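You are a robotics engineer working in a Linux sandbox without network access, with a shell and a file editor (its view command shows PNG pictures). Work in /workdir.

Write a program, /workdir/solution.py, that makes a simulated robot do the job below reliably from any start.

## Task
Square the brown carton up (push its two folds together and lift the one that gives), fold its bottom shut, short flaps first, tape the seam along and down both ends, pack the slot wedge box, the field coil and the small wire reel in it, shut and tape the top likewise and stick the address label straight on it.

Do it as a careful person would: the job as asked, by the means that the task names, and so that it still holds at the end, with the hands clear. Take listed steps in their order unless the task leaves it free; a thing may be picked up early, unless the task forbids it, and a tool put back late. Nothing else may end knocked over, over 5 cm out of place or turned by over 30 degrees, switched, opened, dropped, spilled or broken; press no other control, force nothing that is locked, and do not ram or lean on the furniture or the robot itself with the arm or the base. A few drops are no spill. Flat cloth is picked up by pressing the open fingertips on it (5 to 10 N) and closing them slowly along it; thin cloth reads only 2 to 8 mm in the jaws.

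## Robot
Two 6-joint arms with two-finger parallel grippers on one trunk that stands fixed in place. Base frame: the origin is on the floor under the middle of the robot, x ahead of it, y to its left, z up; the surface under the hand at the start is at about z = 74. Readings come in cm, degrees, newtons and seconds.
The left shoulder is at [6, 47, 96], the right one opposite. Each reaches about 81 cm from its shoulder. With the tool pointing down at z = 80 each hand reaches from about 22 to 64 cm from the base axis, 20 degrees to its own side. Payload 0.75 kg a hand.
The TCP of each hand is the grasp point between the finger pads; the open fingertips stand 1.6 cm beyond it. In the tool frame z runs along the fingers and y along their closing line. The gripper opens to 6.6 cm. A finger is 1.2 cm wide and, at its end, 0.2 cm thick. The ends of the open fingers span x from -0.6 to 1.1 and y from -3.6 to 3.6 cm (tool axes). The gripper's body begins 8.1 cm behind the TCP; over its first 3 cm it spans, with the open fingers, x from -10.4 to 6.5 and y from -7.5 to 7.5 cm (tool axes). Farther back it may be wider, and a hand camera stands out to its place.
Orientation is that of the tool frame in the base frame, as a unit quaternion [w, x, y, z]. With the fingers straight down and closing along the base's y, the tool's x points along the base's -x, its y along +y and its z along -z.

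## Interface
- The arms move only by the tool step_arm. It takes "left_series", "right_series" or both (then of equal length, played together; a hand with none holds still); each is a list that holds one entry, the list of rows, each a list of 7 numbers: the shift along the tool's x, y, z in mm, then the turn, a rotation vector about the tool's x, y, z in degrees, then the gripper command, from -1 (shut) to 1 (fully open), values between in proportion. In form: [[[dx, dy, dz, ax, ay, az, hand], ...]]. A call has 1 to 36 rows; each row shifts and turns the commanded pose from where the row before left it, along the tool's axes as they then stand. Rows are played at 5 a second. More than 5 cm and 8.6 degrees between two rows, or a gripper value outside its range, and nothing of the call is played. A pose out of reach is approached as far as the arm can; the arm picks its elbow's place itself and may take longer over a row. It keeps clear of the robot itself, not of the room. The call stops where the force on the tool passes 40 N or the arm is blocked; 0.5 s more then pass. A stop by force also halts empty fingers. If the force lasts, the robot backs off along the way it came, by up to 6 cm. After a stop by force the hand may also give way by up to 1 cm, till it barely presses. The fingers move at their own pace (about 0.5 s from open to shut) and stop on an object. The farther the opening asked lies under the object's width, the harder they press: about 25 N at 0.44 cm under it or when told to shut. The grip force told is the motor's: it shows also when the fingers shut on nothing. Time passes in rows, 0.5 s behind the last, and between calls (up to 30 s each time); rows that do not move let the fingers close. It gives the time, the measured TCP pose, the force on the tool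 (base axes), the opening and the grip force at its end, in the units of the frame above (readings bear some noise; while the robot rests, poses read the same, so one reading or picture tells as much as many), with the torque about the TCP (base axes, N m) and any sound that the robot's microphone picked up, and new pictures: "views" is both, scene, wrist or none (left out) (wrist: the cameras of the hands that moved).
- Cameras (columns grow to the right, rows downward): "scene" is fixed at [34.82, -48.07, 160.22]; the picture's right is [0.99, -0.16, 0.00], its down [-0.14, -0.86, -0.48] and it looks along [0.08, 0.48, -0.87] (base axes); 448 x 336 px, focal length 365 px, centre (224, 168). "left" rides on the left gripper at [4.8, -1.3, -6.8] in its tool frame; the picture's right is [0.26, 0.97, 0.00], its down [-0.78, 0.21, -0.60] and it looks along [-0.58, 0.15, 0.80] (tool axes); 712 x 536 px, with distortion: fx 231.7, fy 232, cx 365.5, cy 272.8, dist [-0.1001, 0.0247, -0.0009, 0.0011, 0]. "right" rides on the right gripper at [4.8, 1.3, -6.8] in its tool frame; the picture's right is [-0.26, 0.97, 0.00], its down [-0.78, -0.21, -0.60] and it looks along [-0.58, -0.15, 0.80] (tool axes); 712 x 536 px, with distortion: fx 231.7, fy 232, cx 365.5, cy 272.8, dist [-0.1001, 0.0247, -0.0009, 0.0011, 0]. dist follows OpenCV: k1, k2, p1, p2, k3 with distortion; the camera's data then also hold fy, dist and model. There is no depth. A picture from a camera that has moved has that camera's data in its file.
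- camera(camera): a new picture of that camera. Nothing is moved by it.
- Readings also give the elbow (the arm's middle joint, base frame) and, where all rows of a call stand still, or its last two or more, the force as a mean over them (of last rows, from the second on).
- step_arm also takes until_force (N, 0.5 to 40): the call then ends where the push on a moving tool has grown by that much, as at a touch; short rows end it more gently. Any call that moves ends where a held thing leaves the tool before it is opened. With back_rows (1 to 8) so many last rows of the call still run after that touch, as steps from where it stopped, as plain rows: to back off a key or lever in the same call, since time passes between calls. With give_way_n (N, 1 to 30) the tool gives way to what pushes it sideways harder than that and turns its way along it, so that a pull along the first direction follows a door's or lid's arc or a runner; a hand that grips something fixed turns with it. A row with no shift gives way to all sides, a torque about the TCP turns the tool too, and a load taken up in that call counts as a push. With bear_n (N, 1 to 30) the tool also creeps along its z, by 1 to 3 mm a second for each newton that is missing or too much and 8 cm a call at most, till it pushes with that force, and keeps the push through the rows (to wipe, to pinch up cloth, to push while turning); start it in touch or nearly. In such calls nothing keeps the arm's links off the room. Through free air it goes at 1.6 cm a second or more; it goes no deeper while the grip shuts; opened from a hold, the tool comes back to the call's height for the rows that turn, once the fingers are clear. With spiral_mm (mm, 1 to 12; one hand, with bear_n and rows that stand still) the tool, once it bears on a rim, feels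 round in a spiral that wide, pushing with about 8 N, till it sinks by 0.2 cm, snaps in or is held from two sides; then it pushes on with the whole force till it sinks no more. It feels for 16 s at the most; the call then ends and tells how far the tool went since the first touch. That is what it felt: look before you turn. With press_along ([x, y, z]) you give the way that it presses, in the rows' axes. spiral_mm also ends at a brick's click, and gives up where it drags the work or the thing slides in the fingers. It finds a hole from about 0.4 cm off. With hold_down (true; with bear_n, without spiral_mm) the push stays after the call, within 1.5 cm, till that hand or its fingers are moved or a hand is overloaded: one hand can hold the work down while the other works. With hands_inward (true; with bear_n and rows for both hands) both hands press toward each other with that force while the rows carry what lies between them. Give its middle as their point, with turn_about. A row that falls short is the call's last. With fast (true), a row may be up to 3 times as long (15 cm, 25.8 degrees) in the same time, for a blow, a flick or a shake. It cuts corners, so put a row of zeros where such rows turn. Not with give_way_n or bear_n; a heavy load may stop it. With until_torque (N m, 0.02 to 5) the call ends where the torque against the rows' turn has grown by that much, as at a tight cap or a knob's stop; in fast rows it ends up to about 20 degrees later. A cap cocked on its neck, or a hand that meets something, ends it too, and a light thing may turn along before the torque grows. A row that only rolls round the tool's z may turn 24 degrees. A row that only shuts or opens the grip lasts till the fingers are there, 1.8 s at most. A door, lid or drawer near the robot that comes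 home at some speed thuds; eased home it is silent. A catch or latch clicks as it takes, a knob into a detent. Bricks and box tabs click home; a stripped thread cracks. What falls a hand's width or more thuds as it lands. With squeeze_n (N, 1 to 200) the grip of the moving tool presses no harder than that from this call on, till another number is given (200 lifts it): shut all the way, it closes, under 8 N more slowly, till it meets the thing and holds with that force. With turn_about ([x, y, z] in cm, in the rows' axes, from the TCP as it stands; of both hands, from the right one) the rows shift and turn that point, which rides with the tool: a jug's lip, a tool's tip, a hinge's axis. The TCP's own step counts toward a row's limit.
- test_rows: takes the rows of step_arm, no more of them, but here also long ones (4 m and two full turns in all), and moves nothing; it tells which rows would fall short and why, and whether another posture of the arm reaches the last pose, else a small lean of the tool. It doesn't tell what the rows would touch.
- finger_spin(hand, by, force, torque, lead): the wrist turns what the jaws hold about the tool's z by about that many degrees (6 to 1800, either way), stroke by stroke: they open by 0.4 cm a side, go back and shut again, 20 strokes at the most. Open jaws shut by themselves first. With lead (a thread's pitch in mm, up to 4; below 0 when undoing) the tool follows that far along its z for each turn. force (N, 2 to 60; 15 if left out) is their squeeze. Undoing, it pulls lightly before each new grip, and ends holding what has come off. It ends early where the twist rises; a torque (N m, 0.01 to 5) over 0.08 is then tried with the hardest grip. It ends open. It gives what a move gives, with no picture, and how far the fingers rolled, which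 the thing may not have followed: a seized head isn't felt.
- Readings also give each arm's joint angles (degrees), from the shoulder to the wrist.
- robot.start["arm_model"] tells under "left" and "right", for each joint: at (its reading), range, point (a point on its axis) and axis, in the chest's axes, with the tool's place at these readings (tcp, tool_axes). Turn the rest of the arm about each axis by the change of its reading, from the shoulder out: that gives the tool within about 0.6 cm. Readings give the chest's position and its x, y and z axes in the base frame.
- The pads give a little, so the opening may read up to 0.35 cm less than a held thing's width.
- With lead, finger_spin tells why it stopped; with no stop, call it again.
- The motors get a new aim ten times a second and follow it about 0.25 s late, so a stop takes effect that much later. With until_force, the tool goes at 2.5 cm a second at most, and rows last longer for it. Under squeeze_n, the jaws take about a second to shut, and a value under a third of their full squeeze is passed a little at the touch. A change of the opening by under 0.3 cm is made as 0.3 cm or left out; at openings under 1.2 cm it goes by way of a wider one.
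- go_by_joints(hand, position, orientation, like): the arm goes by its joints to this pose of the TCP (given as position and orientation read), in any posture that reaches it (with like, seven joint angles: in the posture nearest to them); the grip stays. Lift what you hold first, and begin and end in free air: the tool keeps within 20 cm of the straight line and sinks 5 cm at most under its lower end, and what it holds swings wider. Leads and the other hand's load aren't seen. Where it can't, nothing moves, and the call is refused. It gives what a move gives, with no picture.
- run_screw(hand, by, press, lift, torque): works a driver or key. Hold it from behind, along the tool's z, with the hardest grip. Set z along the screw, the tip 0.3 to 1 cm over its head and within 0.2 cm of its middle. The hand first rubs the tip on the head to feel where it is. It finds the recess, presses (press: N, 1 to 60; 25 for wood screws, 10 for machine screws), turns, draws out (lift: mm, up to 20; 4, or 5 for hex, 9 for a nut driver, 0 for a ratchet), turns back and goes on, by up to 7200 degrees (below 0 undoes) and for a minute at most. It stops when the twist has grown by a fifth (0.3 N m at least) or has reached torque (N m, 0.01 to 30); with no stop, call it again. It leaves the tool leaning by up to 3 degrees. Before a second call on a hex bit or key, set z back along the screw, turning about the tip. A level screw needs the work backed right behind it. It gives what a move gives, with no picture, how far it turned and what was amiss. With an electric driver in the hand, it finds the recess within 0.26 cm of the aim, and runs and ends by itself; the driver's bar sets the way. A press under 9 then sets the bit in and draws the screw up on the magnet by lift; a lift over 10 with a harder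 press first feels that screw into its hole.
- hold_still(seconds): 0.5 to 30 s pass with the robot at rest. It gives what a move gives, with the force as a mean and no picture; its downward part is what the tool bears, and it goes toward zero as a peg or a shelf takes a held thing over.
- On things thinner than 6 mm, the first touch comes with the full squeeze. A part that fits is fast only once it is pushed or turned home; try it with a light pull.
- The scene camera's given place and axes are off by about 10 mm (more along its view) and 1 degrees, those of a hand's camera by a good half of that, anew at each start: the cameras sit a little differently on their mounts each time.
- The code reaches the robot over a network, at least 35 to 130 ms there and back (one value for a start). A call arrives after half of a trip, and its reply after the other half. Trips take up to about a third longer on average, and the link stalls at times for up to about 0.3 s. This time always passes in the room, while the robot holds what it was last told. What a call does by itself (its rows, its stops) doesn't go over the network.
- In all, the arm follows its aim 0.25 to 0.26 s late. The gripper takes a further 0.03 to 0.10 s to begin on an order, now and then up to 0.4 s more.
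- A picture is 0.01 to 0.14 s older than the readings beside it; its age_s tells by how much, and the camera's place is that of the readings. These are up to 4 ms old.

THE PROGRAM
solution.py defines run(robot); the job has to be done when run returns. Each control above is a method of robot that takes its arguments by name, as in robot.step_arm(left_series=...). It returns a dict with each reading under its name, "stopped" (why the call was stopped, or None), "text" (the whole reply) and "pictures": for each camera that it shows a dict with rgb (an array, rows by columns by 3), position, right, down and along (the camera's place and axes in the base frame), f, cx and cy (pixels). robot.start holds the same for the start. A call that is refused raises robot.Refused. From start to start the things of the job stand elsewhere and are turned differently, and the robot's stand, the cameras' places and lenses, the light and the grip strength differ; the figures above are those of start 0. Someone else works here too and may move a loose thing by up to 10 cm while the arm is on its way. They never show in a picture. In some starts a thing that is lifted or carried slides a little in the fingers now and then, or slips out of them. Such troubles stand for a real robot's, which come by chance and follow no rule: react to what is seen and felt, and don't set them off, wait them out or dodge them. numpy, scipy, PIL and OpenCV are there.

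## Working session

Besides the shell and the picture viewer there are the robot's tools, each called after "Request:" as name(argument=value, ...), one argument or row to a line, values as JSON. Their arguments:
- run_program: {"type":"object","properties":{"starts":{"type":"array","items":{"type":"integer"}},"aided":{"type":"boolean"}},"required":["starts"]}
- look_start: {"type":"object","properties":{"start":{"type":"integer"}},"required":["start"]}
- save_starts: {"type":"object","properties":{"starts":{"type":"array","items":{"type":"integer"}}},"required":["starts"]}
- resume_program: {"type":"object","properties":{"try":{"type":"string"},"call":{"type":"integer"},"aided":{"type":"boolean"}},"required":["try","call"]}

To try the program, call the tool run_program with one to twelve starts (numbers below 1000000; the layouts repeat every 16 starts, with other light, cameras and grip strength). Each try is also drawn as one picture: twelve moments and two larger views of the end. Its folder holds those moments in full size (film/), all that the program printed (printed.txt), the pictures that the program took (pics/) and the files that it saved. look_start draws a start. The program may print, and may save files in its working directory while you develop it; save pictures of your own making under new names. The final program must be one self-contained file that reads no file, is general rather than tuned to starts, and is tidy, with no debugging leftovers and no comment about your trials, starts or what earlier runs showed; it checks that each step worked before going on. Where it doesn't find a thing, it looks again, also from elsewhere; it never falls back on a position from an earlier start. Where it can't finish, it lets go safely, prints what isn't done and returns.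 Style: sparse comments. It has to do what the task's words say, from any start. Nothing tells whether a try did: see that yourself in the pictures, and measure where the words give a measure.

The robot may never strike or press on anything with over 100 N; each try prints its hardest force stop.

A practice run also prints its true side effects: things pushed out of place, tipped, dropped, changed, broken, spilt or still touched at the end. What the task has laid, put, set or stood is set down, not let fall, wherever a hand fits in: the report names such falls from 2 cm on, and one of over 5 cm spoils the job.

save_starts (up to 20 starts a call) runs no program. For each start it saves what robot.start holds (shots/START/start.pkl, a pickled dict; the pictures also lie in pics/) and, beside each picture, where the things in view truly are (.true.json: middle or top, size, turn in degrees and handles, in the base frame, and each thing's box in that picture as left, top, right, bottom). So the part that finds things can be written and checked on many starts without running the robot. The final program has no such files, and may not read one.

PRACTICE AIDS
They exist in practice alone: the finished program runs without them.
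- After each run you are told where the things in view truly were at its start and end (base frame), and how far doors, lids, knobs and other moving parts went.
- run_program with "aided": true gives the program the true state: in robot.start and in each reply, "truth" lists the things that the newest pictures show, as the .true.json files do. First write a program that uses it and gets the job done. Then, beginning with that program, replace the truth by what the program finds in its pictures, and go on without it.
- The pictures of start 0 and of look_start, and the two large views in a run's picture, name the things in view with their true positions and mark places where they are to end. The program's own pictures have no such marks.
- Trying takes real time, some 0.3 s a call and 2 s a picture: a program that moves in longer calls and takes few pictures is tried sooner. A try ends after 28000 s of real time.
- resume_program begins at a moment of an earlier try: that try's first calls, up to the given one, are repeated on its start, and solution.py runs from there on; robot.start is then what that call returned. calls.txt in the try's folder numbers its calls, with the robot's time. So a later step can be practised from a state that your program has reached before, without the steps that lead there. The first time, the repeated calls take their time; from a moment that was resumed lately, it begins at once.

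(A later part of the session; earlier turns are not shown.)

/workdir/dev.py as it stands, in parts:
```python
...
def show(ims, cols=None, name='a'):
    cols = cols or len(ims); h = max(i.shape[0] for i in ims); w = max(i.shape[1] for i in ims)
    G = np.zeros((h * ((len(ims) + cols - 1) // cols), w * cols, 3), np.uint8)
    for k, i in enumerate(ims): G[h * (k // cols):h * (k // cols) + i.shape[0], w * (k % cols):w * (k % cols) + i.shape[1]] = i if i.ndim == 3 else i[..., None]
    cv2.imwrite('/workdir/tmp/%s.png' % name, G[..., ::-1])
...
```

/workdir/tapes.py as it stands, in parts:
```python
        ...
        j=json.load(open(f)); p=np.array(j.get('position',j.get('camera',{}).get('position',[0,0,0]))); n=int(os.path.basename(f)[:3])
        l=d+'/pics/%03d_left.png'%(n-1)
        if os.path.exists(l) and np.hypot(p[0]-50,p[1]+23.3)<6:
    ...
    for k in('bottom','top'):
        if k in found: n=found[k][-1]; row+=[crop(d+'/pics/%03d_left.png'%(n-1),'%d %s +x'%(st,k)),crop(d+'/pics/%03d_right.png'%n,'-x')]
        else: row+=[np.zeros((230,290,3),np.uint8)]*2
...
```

View /workdir/tmp/ends.png

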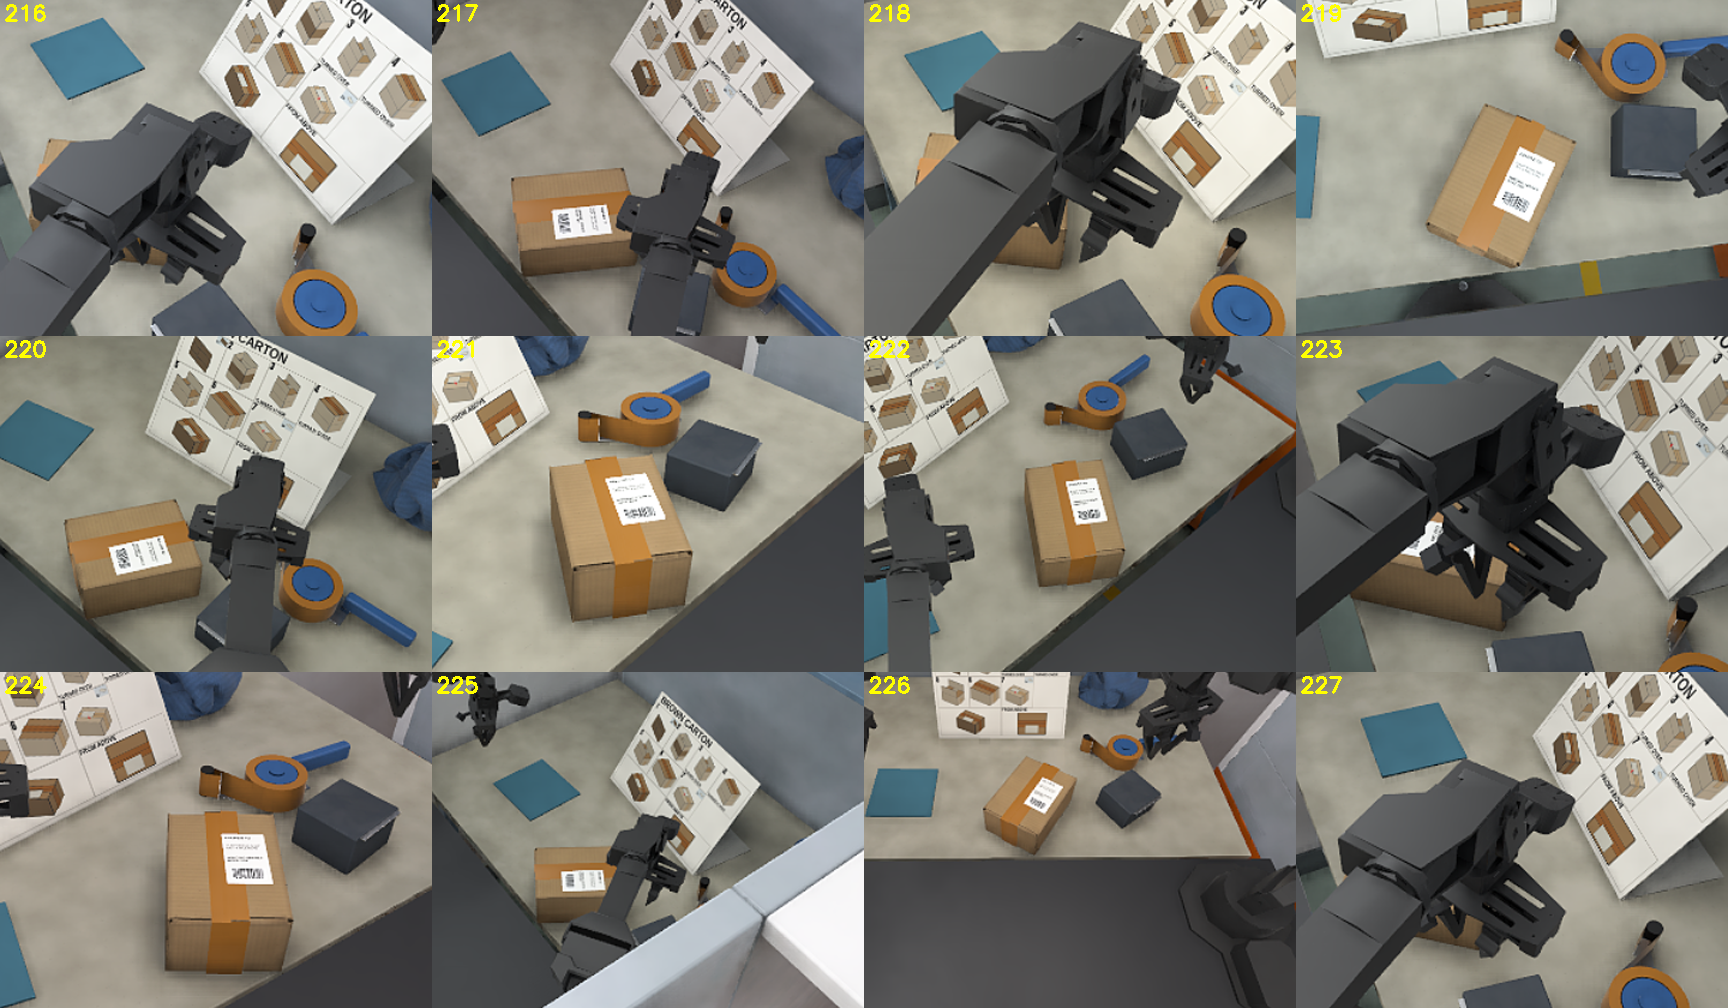

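View /workdir/tmp/in.png

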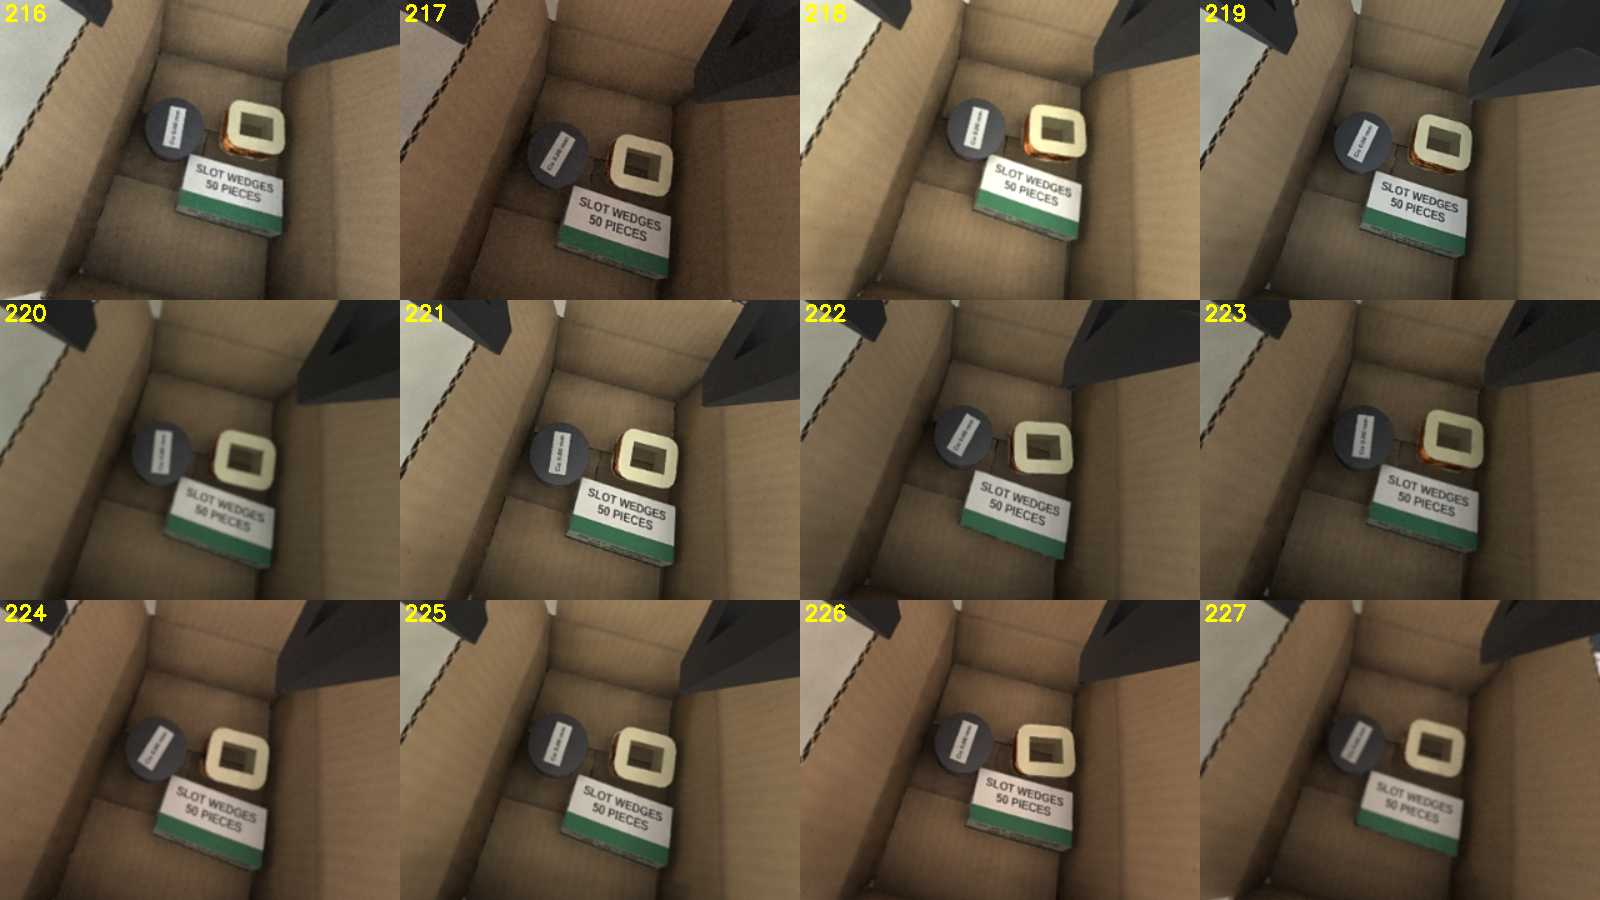

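View /workdir/tmp/tapes_a.png

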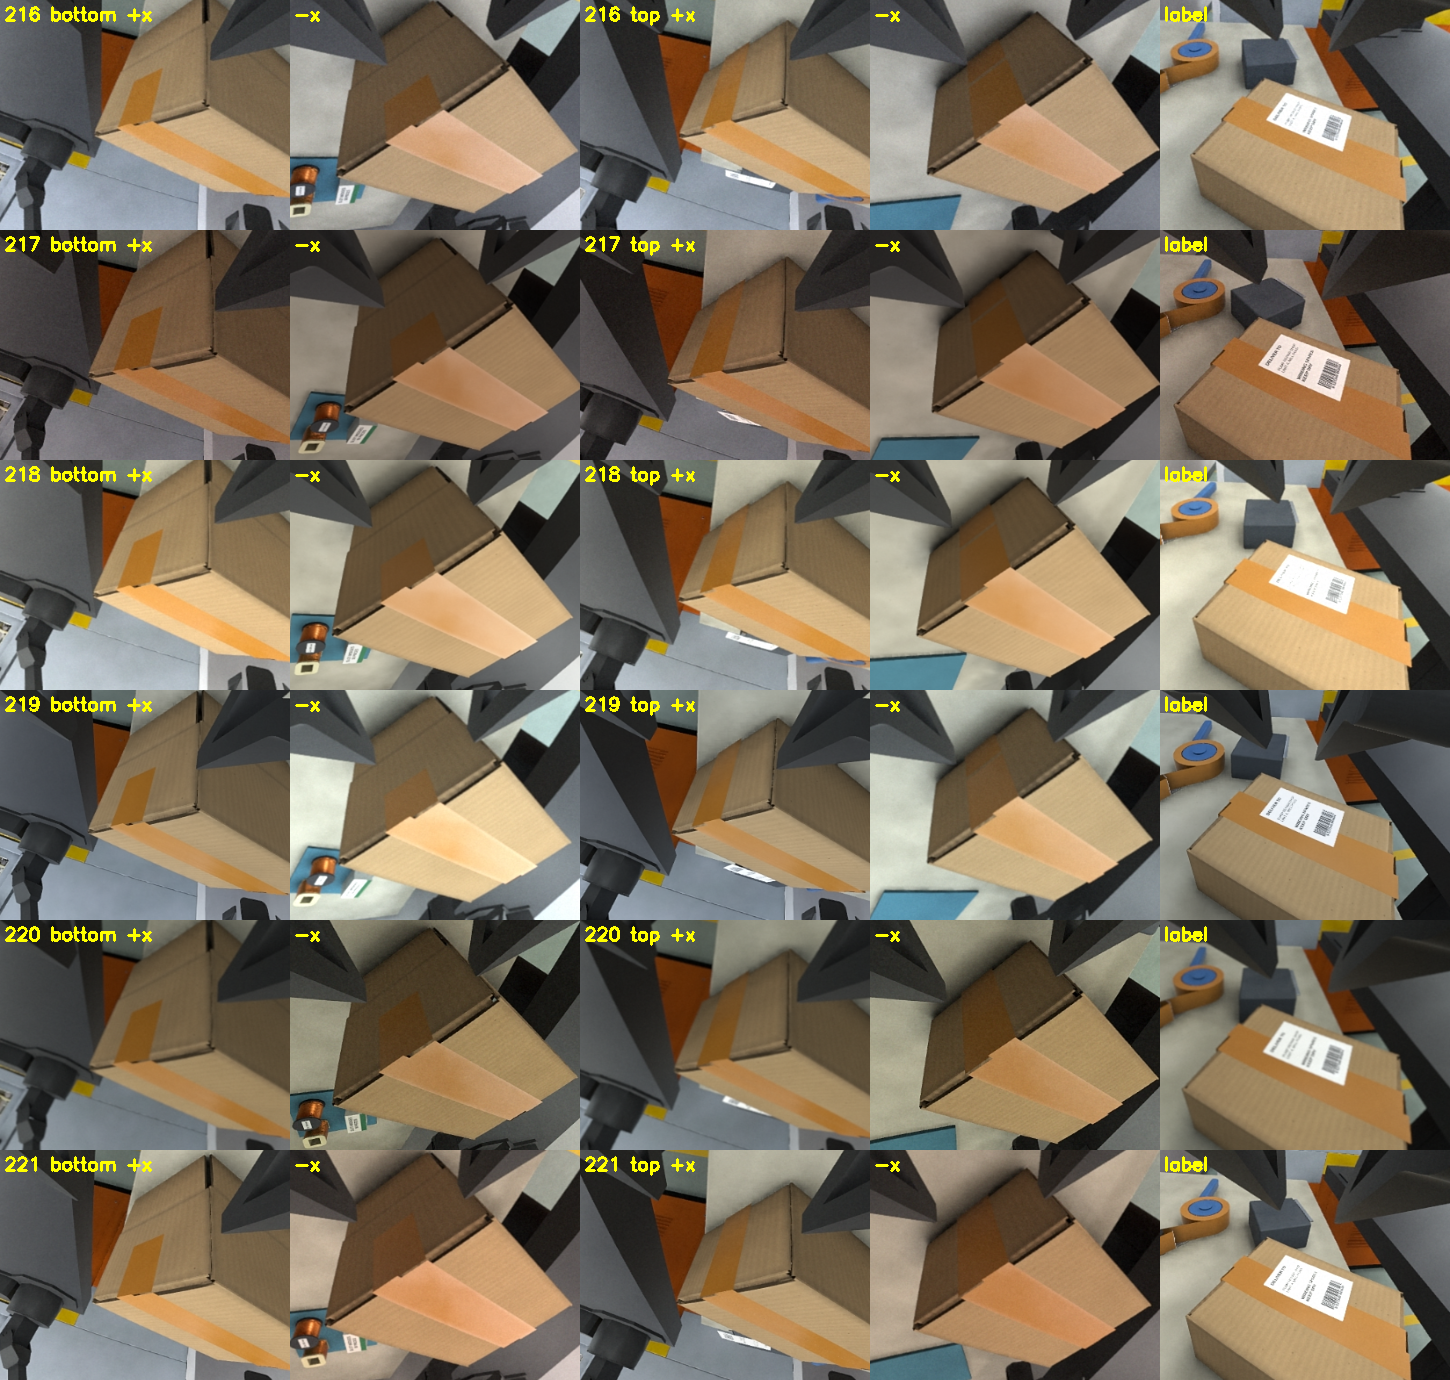

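View /workdir/tmp/tapes.png

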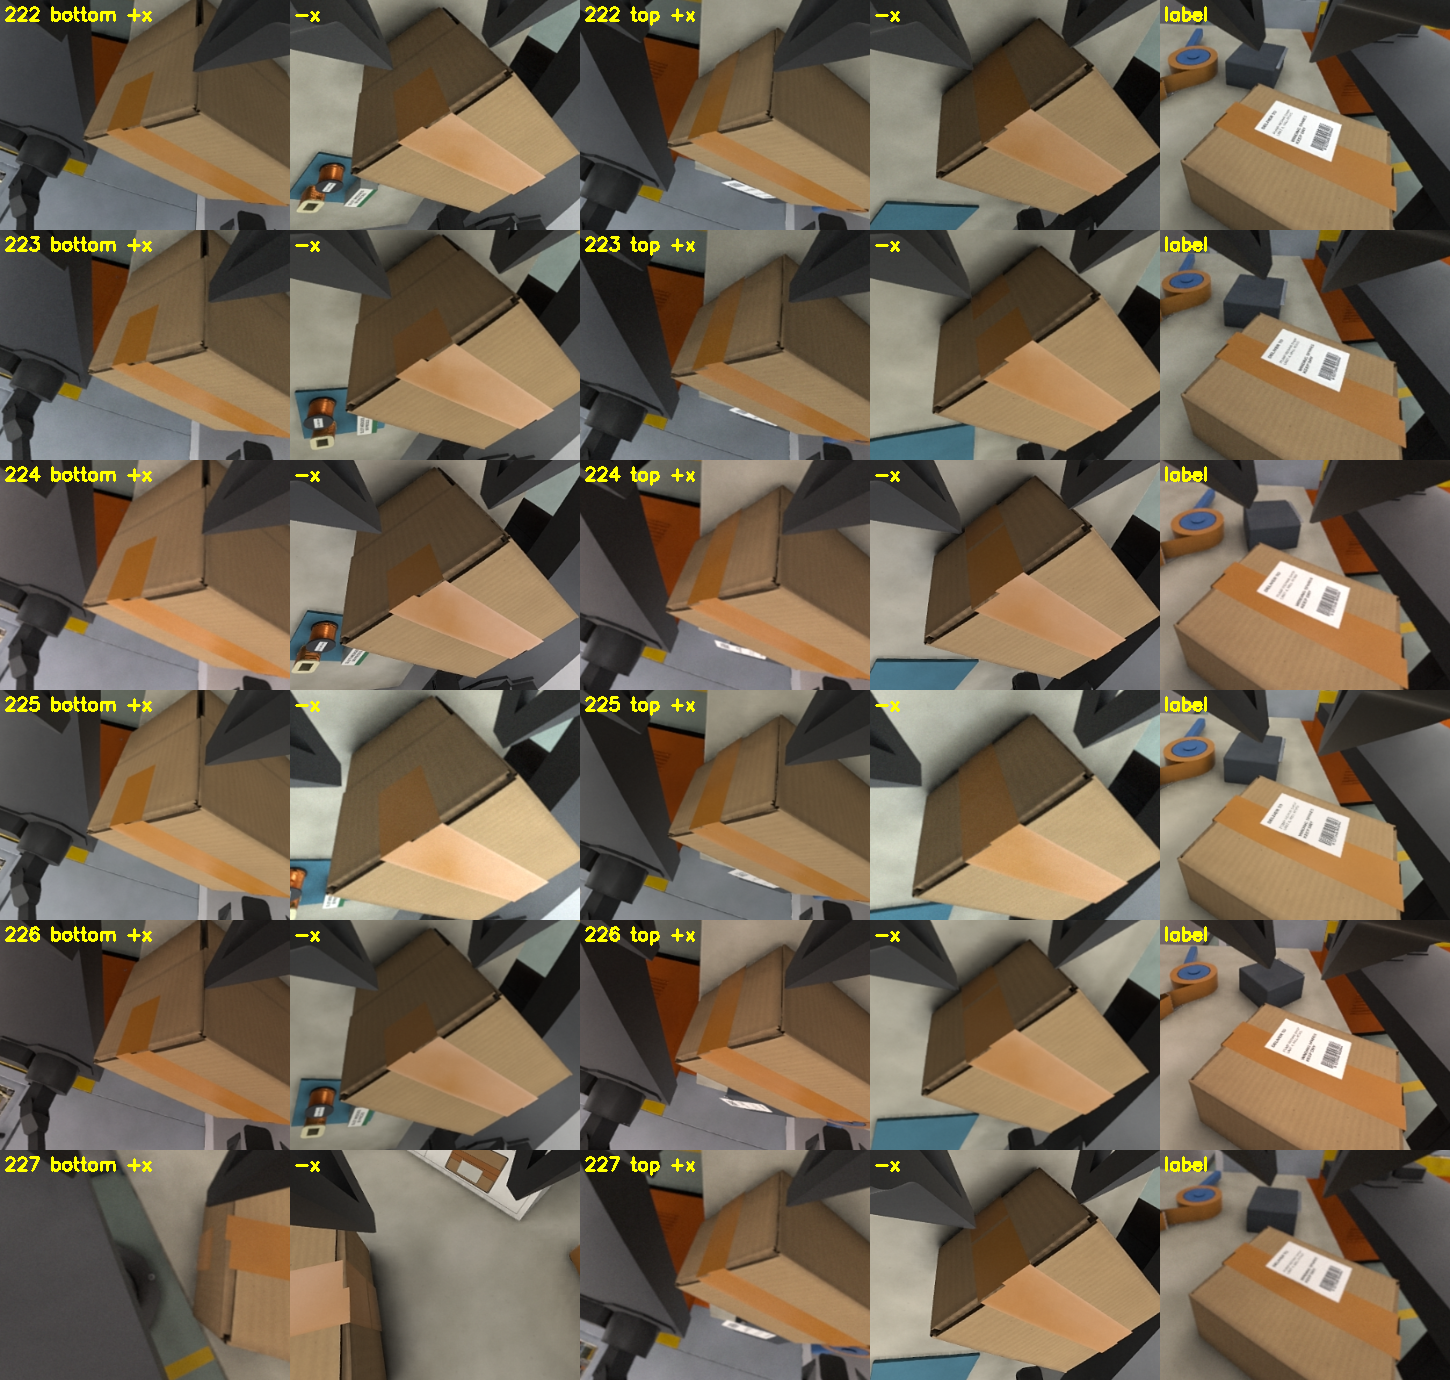

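```bash
cd /workdir && cat tapes.py; for s in 221 223 225 227 224; do echo == $s; ls runs/102_start$s/pics | tr '\n' ' ' | cut -c1-3000 | sed 's/_scene.png/s/g; s/_left.png/l/g; s/_right.png/r/g'; echo; done; grep -i -n "stop\|force" runs/102_start227/calls.txt | head
```

```text
import cv2,glob,sys,json,os,numpy as np
run=sys.argv[1]; lo,hi=int(sys.argv[2]),int(sys.argv[3]); rows=[]
def crop(f,tag):
    im=cv2.imread(f)[::-1,::-1]; im=cv2.resize(np.ascontiguousarray(im[230:520,190:520]),(290,230)); cv2.putText(im,tag,(4,20),0,.6,(0,255,255),2); return im
for d in sorted(glob.glob('runs/%s_start*'%run),key=lambda d:int(d.split('start')[-1])):
    st=int(d.split('start')[-1])
    if not lo<=st<=hi: continue
    found={}
    for f in sorted(glob.glob(d+'/pics/*_right.json')):
        j=json.load(open(f)); p=np.array(j.get('position',j.get('camera',{}).get('position',[0,0,0]))); n=int(os.path.basename(f)[:3])
        l=d+'/pics/%03d_left.png'%(n-1)
        if os.path.exists(l) and np.hypot(p[0]-50,p[1]+23.3)<6:
            if abs(p[2]-101)<2.5: found.setdefault('bottom',[]).append(n)
            if abs(p[2]-93.4)<2.5: found.setdefault('top',[]).append(n)
    print(st,found)
    row=[]
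    for k in('bottom','top'):
        if k in found: n=found[k][-1]; row+=[crop(d+'/pics/%03d_left.png'%(n-1),'%d %s +x'%(st,k)),crop(d+'/pics/%03d_right.png'%n,'-x')]
        else: row+=[np.zeros((230,290,3),np.uint8)]*2
    row.append(crop(sorted(glob.glob(d+'/pics/*_left.png'))[-1],'label'))
    rows.append(np.hstack(row))
cv2.imwrite('tmp/tapes.png',np.vstack(rows))
== 221
000_left.json 000l 000_right.json 000r 000_scene.json 000s 002_scene.json 002s 003_left.json 003l 004_right.json 004r 006_scene.json 006s 007_left.json 007l 008_right.json 008r 011_scene.json 011s 012_left.json 012l 013_right.json 013r 020_scene.json 020s 021_left.json 021l 022_right.json 022r 045_scene.json 045s 046_left.json 046l 047_right.json 047r 051_scene.json 051s 052_left.json 052l 053_right.json 053r 064_scene.json 064s 065_left.json 065l 066_right.json 066r 073_scene.json 073s 074_left.json 074l 075_right.json 075r 078_scene.json 078s 079_left.json 079l 080_right.json 080r 092_scene.json 092s 093_left.json 093l 094_right.json 094r 100_scene.json 100s 101_left.json 101l 102_right.json 102r 104_scene.json 104s 105_right.json 105r 107_scene.json 107s 108_right.json 108r 118_scene.json 118s 119_left.json 119l 120_right.json 120r 153_scene.json 153s 154_right.json 154r 157_scene.json 157s 158_left.json 158l 159_right.json 159r 162_scene.json 162s 163_right.json 163r 165_scene.json 165s 166_right.json 166r 175_scene.json 175s 176_left.json 176l 177_right.json 177r 209_scene.json 209s 210_right.json 210r 213_scene.json 213s 214_left.json 214l 215_right.json 215r 218_scene.json 218s 219_right.json 219r 222_scene.json 222s 223_right.json 223r 232_scene.json 232s 233_left.json 233l 234_right.json 234r 265_scene.json 265s 266_right.json 266r 269_scene.json 269s 270_left.json 270l 271_right.json 271r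 274_scene.json 274s 275_left.json 275l 276_right.json 276r 285_scene.json 285s 286_left.json 286l 287_right.json 287r 290_scene.json 290s 291_left.json 291l 292_right.json 292r 300_scene.json 300s 301_left.json 301l 302_right.json 302r 308_scene.json 308s 309_left.json 309l 310_right.json 310r 315_scene.json 315s 316_left.json 316l 317_right.json 317r 321_scene.json 321s 322_left.json 322l 324_scene.json 324s 325_left.json 325l 329_scene.json 329s 330_left.json 330l 332_scene.json 332s 333_left.json 333l 336_scene.json 336s 337_left.json 337l 342_scene.json 342s 343_right.json 343r 352_scene.json 352s 353_left.json 353l 358_scene.json 358s 359_left.json 3

== 223
000_left.json 000l 000_right.json 000r 000_scene.json 000s 002_scene.json 002s 003_left.json 003l 004_right.json 004r 006_scene.json 006s 007_left.json 007l 008_right.json 008r 011_scene.json 011s 012_left.json 012l 013_right.json 013r 020_scene.json 020s 021_left.json 021l 022_right.json 022r 044_scene.json 044s 045_left.json 045l 046_right.json 046r 050_scene.json 050s 051_left.json 051l 052_right.json 052r 062_scene.json 062s 063_left.json 063l 064_right.json 064r 071_scene.json 071s 072_left.json 072l 073_right.json 073r 076_scene.json 076s 077_left.json 077l 078_right.json 078r 089_scene.json 089s 090_left.json 090l 091_right.json 091r 097_scene.json 097s 098_left.json 098l 099_right.json 099r 101_scene.json 101s 102_right.json 102r 104_scene.json 104s 105_right.json 105r 115_scene.json 115s 116_left.json 116l 117_right.json 117r 124_scene.json 124s 125_left.json 125l 126_right.json 126r 159_scene.json 159s 160_right.json 160r 163_scene.json 163s 164_left.json 164l 165_right.json 165r 168_scene.json 168s 169_right.json 169r 171_scene.json 171s 172_right.json 172r 181_scene.json 181s 182_left.json 182l 183_right.json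 183r 189_scene.json 189s 190_left.json 190l 191_right.json 191r 223_scene.json 223s 224_right.json 224r 227_scene.json 227s 228_left.json 228l 229_right.json 229r 232_scene.json 232s 233_right.json 233r 238_scene.json 238s 239_right.json 239r 249_scene.json 249s 250_left.json 250l 251_right.json 251r 280_scene.json 280s 281_right.json 281r 284_scene.json 284s 285_left.json 285l 286_right.json 286r 289_scene.json 289s 290_right.json 290r 292_scene.json 292s 293_right.json 293r 301_scene.json 301s 302_left.json 302l 303_right.json 303r 309_scene.json 309s 310_left.json 310l 311_right.json 311r 342_scene.json 342s 343_right.json 343r 346_scene.json 346s 347_left.json 347l 348_right.json 348r 351_scene.json 351s 352_left.json 352l 353_right.json 353r 361_scene.json 361s 362_left.json 362l 363_right.json 363r 366_scene.json 366s 367_left.json 367l 368_right.json 368r 376_scene.json 376s 377_left.json 377l 378_right.json 378r 384_scene

== 225
000_left.json 000l 000_right.json 000r 000_scene.json 000s 002_scene.json 002s 003_left.json 003l 004_right.json 004r 006_scene.json 006s 007_left.json 007l 008_right.json 008r 010_scene.json 010s 011_left.json 011l 012_right.json 012r 019_scene.json 019s 020_left.json 020l 021_right.json 021r 043_scene.json 043s 044_left.json 044l 045_right.json 045r 049_scene.json 049s 050_left.json 050l 051_right.json 051r 061_scene.json 061s 062_left.json 062l 063_right.json 063r 070_scene.json 070s 071_left.json 071l 072_right.json 072r 075_scene.json 075s 076_left.json 076l 077_right.json 077r 088_scene.json 088s 089_left.json 089l 090_right.json 090r 098_scene.json 098s 099_left.json 099l 100_right.json 100r 102_scene.json 102s 103_right.json 103r 107_scene.json 107s 108_right.json 108r 112_scene.json 112s 113_right.json 113r 122_scene.json 122s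 123_left.json 123l 124_right.json 124r 156_scene.json 156s 157_right.json 157r 161_scene.json 161s 162_right.json 162r 164_scene.json 164s 165_left.json 165l 166_right.json 166r 169_scene.json 169s 170_right.json 170r 173_scene.json 173s 174_right.json 174r 177_scene.json 177s 178_right.json 178r 187_scene.json 187s 188_left.json 188l 189_right.json 189r 219_scene.json 219s 220_right.json 220r 224_scene.json 224s 225_right.json 225r 227_scene.json 227s 228_left.json 228l 229_right.json 229r 232_scene.json 232s 233_right.json 233r 236_scene.json 236s 237_right.json 237r 240_scene.json 240s 241_right.json 241r 252_scene.json 252s 253_left.json 253l 254_right.json 254r 283_scene.json 283s 284_right.json 284r 288_scene.json 288s 289_right.json 289r 291_scene.json 291s 292_left.json 292l 293_right.json 293r 296_scene.json 296s 297_right.json 297r 300_scene.json 300s 301_right.json 301r 304_scene.json 304s 305_right.json 305r 313_scene.json 313s 314_left.json 314l 315_right.json 315r 346_scene.json 346s 347_right.json 347r 351_scene.json 351s 352_right.json 352r 354_scene.json 354s 355_left.json 355l 356_right.json 356r 359_scene.json 359s 360_left.json 360l 361_right.json 361r 369_scene.json 369s 370_left.json 370l

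== 227
000_left.json 000l 000_right.json 000r 000_scene.json 000s 002_scene.json 002s 003_left.json 003l 004_right.json 004r 006_scene.json 006s 007_left.json 007l 008_right.json 008r 011_scene.json 011s 012_left.json 012l 013_right.json 013r 020_scene.json 020s 021_left.json 021l 022_right.json 022r 044_scene.json 044s 045_left.json 045l 046_right.json 046r 048_scene.json 048s 049_left.json 049l 050_right.json 050r 057_scene.json 057s 058_left.json 058l 059_right.json 059r 066_scene.json 066s 067_left.json 067l 068_right.json 068r 090_scene.json 090s 091_left.json 091l 092_right.json 092r 096_scene.json 096s 097_left.json 097l 098_right.json 098r 108_scene.json 108s 109_left.json 109l 110_right.json 110r 117_scene.json 117s 118_left.json 118l 119_right.json 119r 121_scene.json 121s 122_left.json 122l 123_right.json 123r 133_scene.json 133s 134_left.json 134l 135_right.json 135r 139_scene.json 139s 140_left.json 140l 141_right.json 141r 143_scene.json 143s 144_right.json 144r 146_scene.json 146s 147_right.json 147r 156_scene.json 156s 157_left.json 157l 158_right.json 158r 190_scene.json 190s 191_right.json 191r 194_scene.json 194s 195_left.json 195l 196_right.json 196r 199_scene.json 199s 200_left.json 200l 201_right.json 201r 210_scene.json 210s 211_left.json 211l 212_right.json 212r 215_scene.json 215s 216_left.json 216l 217_right.json 217r 226_scene.json 226s 227_left.json 227l 228_right.json 228r 234_scene.json 234s 235_left.json 235l 236_right.json 236r 242_scene.json 242s 243_left.json 243l 244_right.json 244r 248_scene.json 248s 249_left.json 249l 251_scene.json 251s 252_left.json 252l 260_scene.json 260s 261_left.json 261l 264_scene.json 264s 265_left.json 265l 267_scene.json 267s 268_left.json 268l 273_scene.json 273s 274_right.json 274r 284_scene.json 284s 285_left.json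 285l 287_scene.json 287s 288_left.json 288l 293_scene.json 293s 294_right.json 294r 301_scene.json 301s 302_left.json 302l 304_scene.json 304s 305_left.json 305l 310_scene.json 310s 311_right.json 311r 318_scene.json 318s 319_left.json 319l 320_right.json 320r 329_scene.json 329_scen

== 224
000_left.json 000l 000_right.json 000r 000_scene.json 000s 002_scene.json 002s 003_left.json 003l 004_right.json 004r 006_scene.json 006s 007_left.json 007l 008_right.json 008r 010_scene.json 010s 011_left.json 011l 012_right.json 012r 019_scene.json 019s 020_left.json 020l 021_right.json 021r 044_scene.json 044s 045_left.json 045l 046_right.json 046r 048_scene.json 048s 049_left.json 049l 050_right.json 050r 057_scene.json 057s 058_left.json 058l 059_right.json 059r 081_scene.json 081s 082_left.json 082l 083_right.json 083r 087_scene.json 087s 088_left.json 088l 089_right.json 089r 100_scene.json 100s 101_left.json 101l 102_right.json 102r 109_scene.json 109s 110_left.json 110l 111_right.json 111r 113_scene.json 113s 114_left.json 114l 115_right.json 115r 126_scene.json 126s 127_left.json 127l 128_right.json 128r 133_scene.json 133s 134_left.json 134l 135_right.json 135r 137_scene.json 137s 138_right.json 138r 141_scene.json 141s 142_right.json 142r 151_scene.json 151s 152_left.json 152l 153_right.json 153r 190_scene.json 190s 191_right.json 191r 194_scene.json 194s 195_left.json 195l 196_right.json 196r 199_scene.json 199s 200_left.json 200l 201_right.json 201r 211_scene.json 211s 212_left.json 212l 213_right.json 213r 216_scene.json 216s 217_left.json 217l 218_right.json 218r 227_scene.json 227s 228_left.json 228l 229_right.json 229r 235_scene.json 235s 236_left.json 236l 237_right.json 237r 243_scene.json 243s 244_left.json 244l 245_right.json 245r 249_scene.json 249s 250_left.json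 250l 252_scene.json 252s 253_left.json 253l 258_scene.json 258s 259_right.json 259r 267_scene.json 267s 268_left.json 268l 270_scene.json 270s 271_left.json 271l 276_scene.json 276s 277_right.json 277r 286_scene.json 286s 287_left.json 287l 289_scene.json 289s 290_left.json 290l 295_scene.json 295s 296_right.json 296r 304_scene.json 304s 305_left.json 305l 306_right.json 306r 308_scene.json 308s 309_left.json 309l 310_right.json 310r 319_scene.json 319s 320_left.json 320l 321_right.json 321r 325_scene.json 325s 326_left.json 326l 327_right.json 327r 329_scene.json 329_sc
```

```bash
cd /workdir && python3 - <<'EOF'
import cv2,numpy as np
def crop(st,n,c,tag):
    im=cv2.imread('runs/102_start%d/pics/%03d_%s.png'%(st,n,c))[::-1,::-1]; im=cv2.resize(np.ascontiguousarray(im[200:530,160:560]),(300,248)); cv2.putText(im,'%d #%d %s'%(st,n,tag),(4,20),0,.6,(0,255,255),2); return im
rows=[]
for st,ns in ((221,[159,215,271]),(223,[165,229,286]),(225,[166,229,293]),(227,[196,423,486])):
    rows.append(np.hstack([crop(st,n+d,c,c[0]) for n in ns for d,c in((-1,'left'),(0,'right'))]))
cv2.imwrite('tmp/a.png',np.vstack(rows))
EOF
sed -n '385,425p' runs/102_start227/calls.txt | tr '\n' ';' | cut -c1-1500; ls runs/102_start227/pics/*.png | sed 's#.*/##; s/.png//' | awk -F_ '$1>330' | tr '\n' ' '
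```

```text
385 631.4 s step_arm;386 633.8 s step_arm;387 636.1 s step_arm;388 637.5 s step_arm;389 637.7 s camera;390 637.8 s camera;391 639.3 s step_arm;392 642.4 s step_arm;393 642.5 s camera;394 642.6 s camera;395 642.8 s camera;396 644.7 s step_arm;397 650.3 s step_arm;398 650.5 s camera;399 650.6 s camera;400 650.8 s camera;401 652.6 s step_arm;402 655.3 s step_arm;403 656.9 s step_arm;404 657.0 s camera;405 657.2 s camera;406 657.3 s camera;407 663.0 s step_arm;408 663.3 s camera;409 663.4 s camera;410 665.2 s step_arm;411 666.1 s step_arm;412 666.2 s camera;413 666.3 s camera;414 668.2 s step_arm;415 669.6 s step_arm;416 671.7 s step_arm;417 673.5 s step_arm;418 679.0 s step_arm;419 681.9 s step_arm;420 687.5 s step_arm;421 687.6 s camera;422 687.7 s camera;423 687.9 s camera;424 690.5 s step_arm;425 691.4 s step_arm;
331_right 333_scene 334_left 335_right 344_scene 345_left 346_right 350_scene 351_left 352_right 354_scene 355_right 357_scene 358_right 367_scene 368_right 370_scene 371_right 373_scene 374_right 382_scene 383_left 384_right 417_scene 418_right 421_scene 422_left 423_right 426_scene 427_left 428_right 432_scene 433_left 434_right 436_scene 437_right 440_scene 441_right 449_scene 450_left 451_right 480_scene 481_right 484_scene 485_left 486_right 489_scene 490_right 492_scene 493_right 501_scene 502_left 524_scene 525_left 
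```

View /workdir/tmp/a.png

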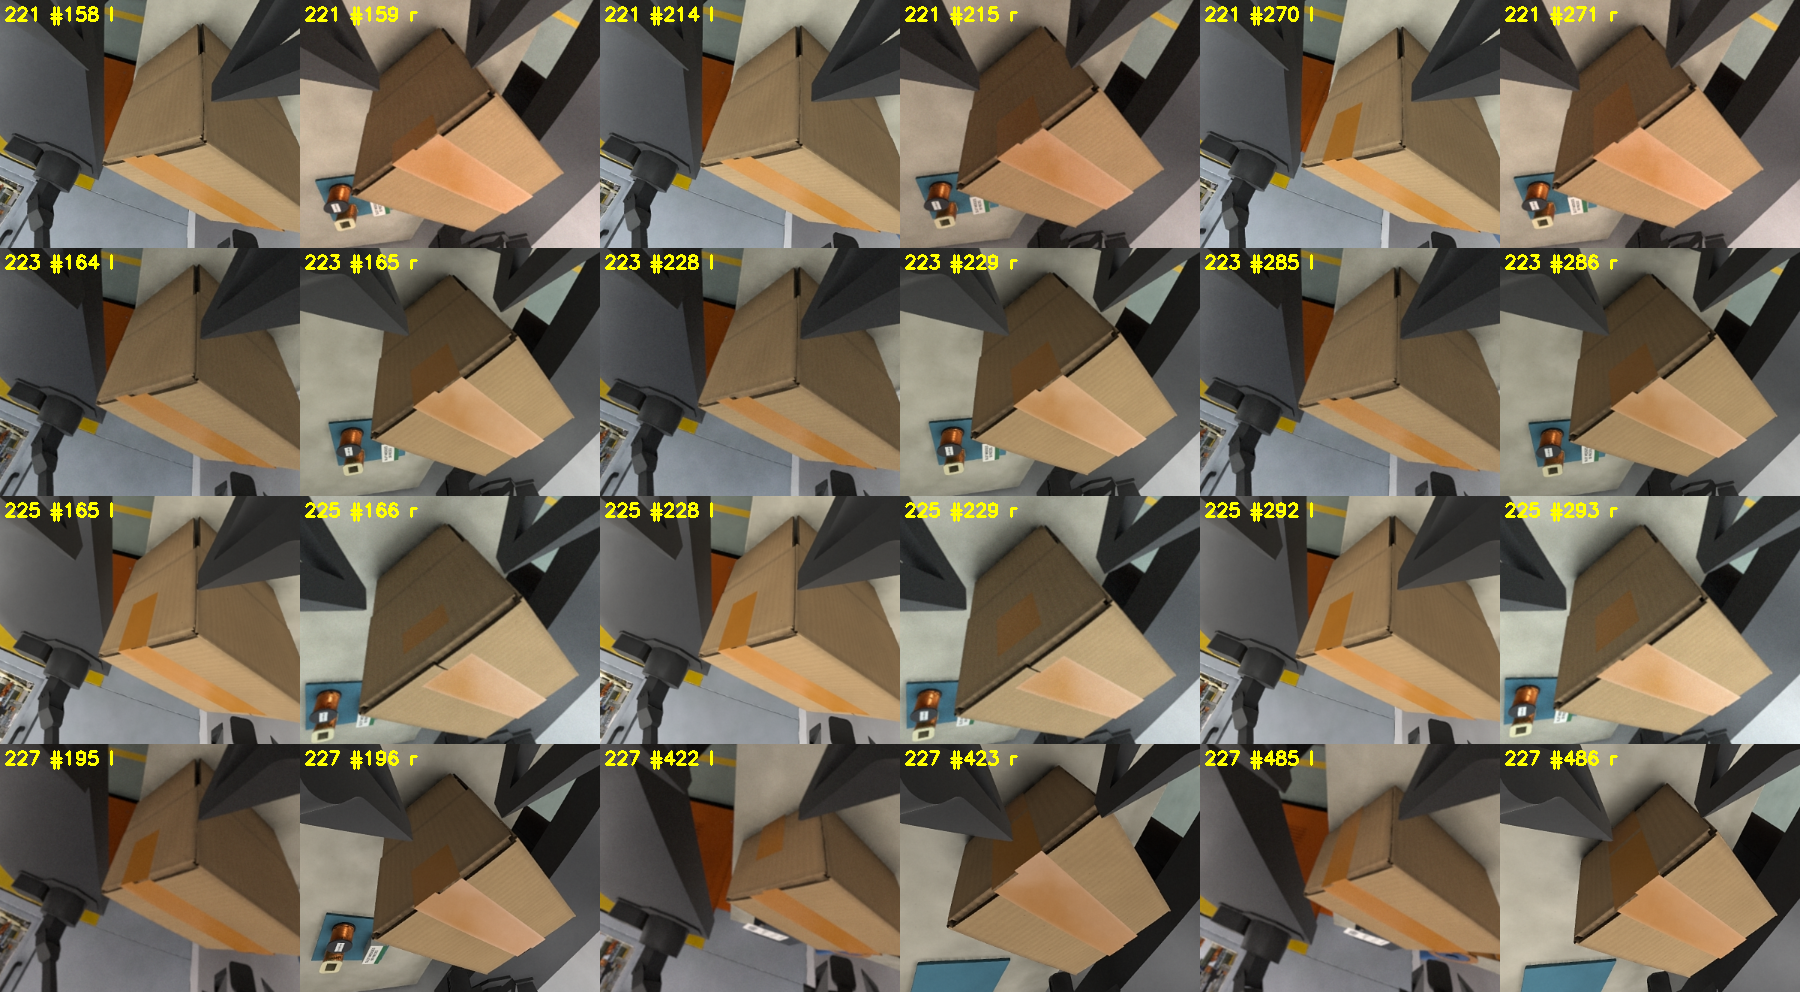

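```bash
cd /workdir; diff core_096.py core.py; diff <(sed -n '/--- taping/,/--- packing/p' job_096.py) <(sed -n '/--- taping/,/--- packing/p' job.py); grep -n "^GRIP" job_096.py job.py; python3 tapes.py 094 0 999 | awk '{print}' | grep -v "'bottom': \[[0-9]*\], 'top': \[[0-9]*\]}"; echo --096; python3 tapes.py 096 0 999 | grep -v "'bottom': \[[0-9]*\], 'top': \[[0-9]*\]}"; ls -la --time-style=full-iso runs/102_start*/film.png | awk '{print $7,$9}'
```

```text
242c242
<         self.load = {h: None for h in HANDS}
---
>         self.load, self.parted = dict.fromkeys(HANDS), dict.fromkeys(HANDS)
283a284,285
>         """Notes the tape's sounds, and where fingers come together: a thing that slips out falls near there."""
>         apart = [h for h in HANDS if self.width(h) > 1.2]
284a287
>         self.parted.update({h: self.at(h).p for h in apart if self.width(h) <= 1.2})
3c3
<     def gun_grip(self, gun):
---
>     def gun_grip(self, gun, held):
5,12c5,9
<         for roll in range(0, 30, 3):
<             pose = placed(gun, TABLE + 2.9) @ GRIP.turned(X, -roll)
<             if np.linalg.norm(pose.back(HAND_LEN).p - shoulder("right")) < 58.5:
<                 break
<         return pose
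< 
<     def see_gun(self):
<         self.gun = self.look("the tape gun", ["right"], TABLE + 3, lying_gun, self.gun, (3, 3, 10), 11, cell=0.7)
---
>         for roll in sorted(range(-27, 28, 3), key=abs):
>             pose = gun_frame(gun) @ held.turned(X, roll)
>             if stretch("right", pose) < 58.5:
>                 return pose
>         return gun_frame(gun) @ held
15c12
<         return np.all(np.abs(wrap(self.gun - self.gun_home)) < (2.8, 2.8, 20))
---
>         return np.all(np.abs(wrap(self.gun - self.gun_home)) < (2.8, 2.8, 20, 1))
17,21c14,35
<     def gun_lost(self):
<         if self.width("right") < 1.2:
<             self.gun = vec(*(self.at("right") @ self.held.inv()).p[:2], self.gun[2])
<             self.release("right", 2.7)
<         return self.load["right"] is None
---
>     def reach_gun(self, held):
>         def see():
>             self.gun = self.look("the tape gun", ["right"], TABLE + 3, lying_gun, self.gun, (3, 3, 10, 0), 11, cell=0.7)
> 
>         self.approach(lambda: dict(right=self.gun_grip(self.gun, held) + 11 * Z), see, 1 if held is ON_ROLL else 0.5)
>         self.go(right=self.gun_grip(self.gun, held) + 4 * Z, tol=0.3)
> 
>     def lift_gun(self, held):
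>         """Gives whether the gun came up with the hand."""
>         grip = self.gun_grip(self.gun, held)
>         self.go(right=grip, speed=6, tol=0.3)
>         self.move(right=-1, rest=3)
>         if 1.7 < self.width("right") < (6 if held is ON_ROLL else 2.8):
>             self.places["right"] = self.gun_grip(self.gun_home, held)
>             self.hold_gun(held)
>             self.move(right=lifted("right", grip, 8), speed=6)
>             self.go(right=lifted("right", grip, 20))
>             if self.width("right") > 1.5:
>                 self.rise(grip.p[2] + 18, "right")
>                 return True
>         self.release("right", 2.7)
>         return False
24d37
<         untouched = self.gun_is_home()
27,28c40,41
<             self.approach(lambda: dict(right=self.gun_grip(self.gun) + 11 * Z), self.see_gun, 0.5)
<             if untouched and np.any(np.abs(self.gun - left_at) > (1.5, 1.5, 8)):
---
>             self.reach_gun(GRIP)
>             if np.any(np.abs(wrap(self.gun - left_at)) > (1.5, 1.5, 8, 1)):
30,44c43,66
<             grip = self.gun_grip(self.gun)
<             self.go(right=grip + 4 * Z, tol=0.3)
<             if attempt > 1 or not self.moved("right", lying_gun, self.gun):
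<                 untouched = False
<                 self.go(right=grip, speed=6, tol=0.3)
<                 self.move(right=-1, rest=3)
<                 if 1.7 < self.width("right") < 2.8:
<                     self.places["right"] = self.gun_grip(self.gun_home)
<                     self.hold_gun(GRIP)
<                     self.move(right=grip + 8 * Z, speed=6)
<                     self.go(right=grip + 20 * Z)
<                     if self.width("right") > 1.5:
<                         return
<                 self.release("right", 2.7)
<             self.rise(grip.p[2] + 11, "right")
---
>             if attempt < 2 and self.moved("right", lying_gun, self.gun):
>                 self.rise(TABLE + 14, "right")
>             elif self.lift_gun(GRIP):
>                 return
>             else:
>                 self.fetch_gun()
> 
>     def fetch_gun(self):
>         """Bring back a gun that has fallen or strayed; one that stands on its edge is first laid flat beside the feeder."""
>         for _ in attempts("the tape gun is not back in its place", 6):
>             self.move(right=1)
>             self.gun = self.seek("the tape gun", "right", lying_gun, 2, 1.0)
>             if self.gun_is_home():
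>                 return
>             steepest = min((on_handle(-5.5, lean) for lean in range(-6, 37, 6)),
>                            key=lambda grip: max(stretch("right", gun_frame(self.gun) @ grip), 55))
>             held = ON_ROLL if self.gun[3] else steepest
>             self.travel(right=lifted("right", self.gun_grip(self.gun, held), 18))
>             self.reach_gun(held)
>             if not self.lift_gun(held):
>                 continue
>             if held is ON_ROLL:
>                 self.places["right"] = placed((54, self.feeder[1] - 22, 175), TABLE + 5.5) @ Pose(R=rot(X, -35)) @ held
>             self.put_back("right", 7 * Y * (held is ON_ROLL))
83,84c105,107
<             while self.gun_lost():
<                 self.rise(self.top.p[2] + 12, "right")
---
>             while self.width("right") < 1.2:
>                 self.release("right", 2.7)
>                 self.fetch_gun()
133,139c156,159
<         for _ in attempts("the tape gun is not back in its place"):
<             self.put_back("right")
<             self.gun = self.gun_home
<             self.see_gun()
<             if self.gun_is_home():
<                 return
<             self.take_gun()
---
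>         self.put_back("right")
>         self.gun = self.find(self.shots("scene", "right"), lying_gun, self.gun_home, (3, 3, 10, 0), 11, range(-18, 19, 6), 0.7)
>         if self.gun is None or not self.gun_is_home():
>             self.fetch_gun()
job_096.py:58:GRIP = Pose((-6, -1.67, 0), pointing(rot(Y, -36) @ -Z, X))
job.py:72:GRIP = on_handle(-6, 36)
88 {'bottom': [160], 'top': [359, 414]}
--096
92 {'bottom': [160]}
93 {'bottom': [158, 214], 'top': [404, 456]}
00:00:00.000000000 runs/102_start216/film.png
00:00:00.000000000 runs/102_start217/film.png
00:00:00.000000000 runs/102_start218/film.png
00:00:00.000000000 runs/102_start219/film.png
00:00:00.000000000 runs/102_start220/film.png
00:00:00.000000000 runs/102_start221/film.png
00:00:00.000000000 runs/102_start222/film.png
00:00:00.000000000 runs/102_start223/film.png
00:00:00.000000000 runs/102_start224/film.png
00:00:00.000000000 runs/102_start225/film.png
00:00:00.000000000 runs/102_start226/film.png
00:00:00.000000000 runs/102_start227/film.png
```

```bash
cd /workdir && cat runs/102_start227/printed.txt | head -20; python3 - <<'EOF'
from off import *
import cv2
ims=[]
for n,c in ((46,'right'),(68,'right'),(92,'right'),(249,'left'),(252,'left'),(261,'left'),(352,'right'),(355,'right'),(358,'right'),(368,'right'),(371,'right'),(374,'right'),(383,'left'),(417,'scene'),(421,'scene')):
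    im=cv2.imread('runs/102_start227/pics/%03d_%s.png'%(n,c))[...,::-1]; im=im if im.shape[1]<700 else im[::-1,::-1]
    im=cv2.resize(np.ascontiguousarray(im),(360,270),interpolation=cv2.INTER_AREA); cv2.putText(im,'%d%s'%(n,c[0]),(4,16),0,.55,(255,255,0),2); ims.append(im)
show(ims,5)
EOF
```

```text
Done: find the things
Done: square the carton up
Done: fold the bottom shut
Done: tape the bottom
Done: turn the carton over
Done: pack the goods
Done: fold the top shut
Done: tape the top
Done: stick the label on
```

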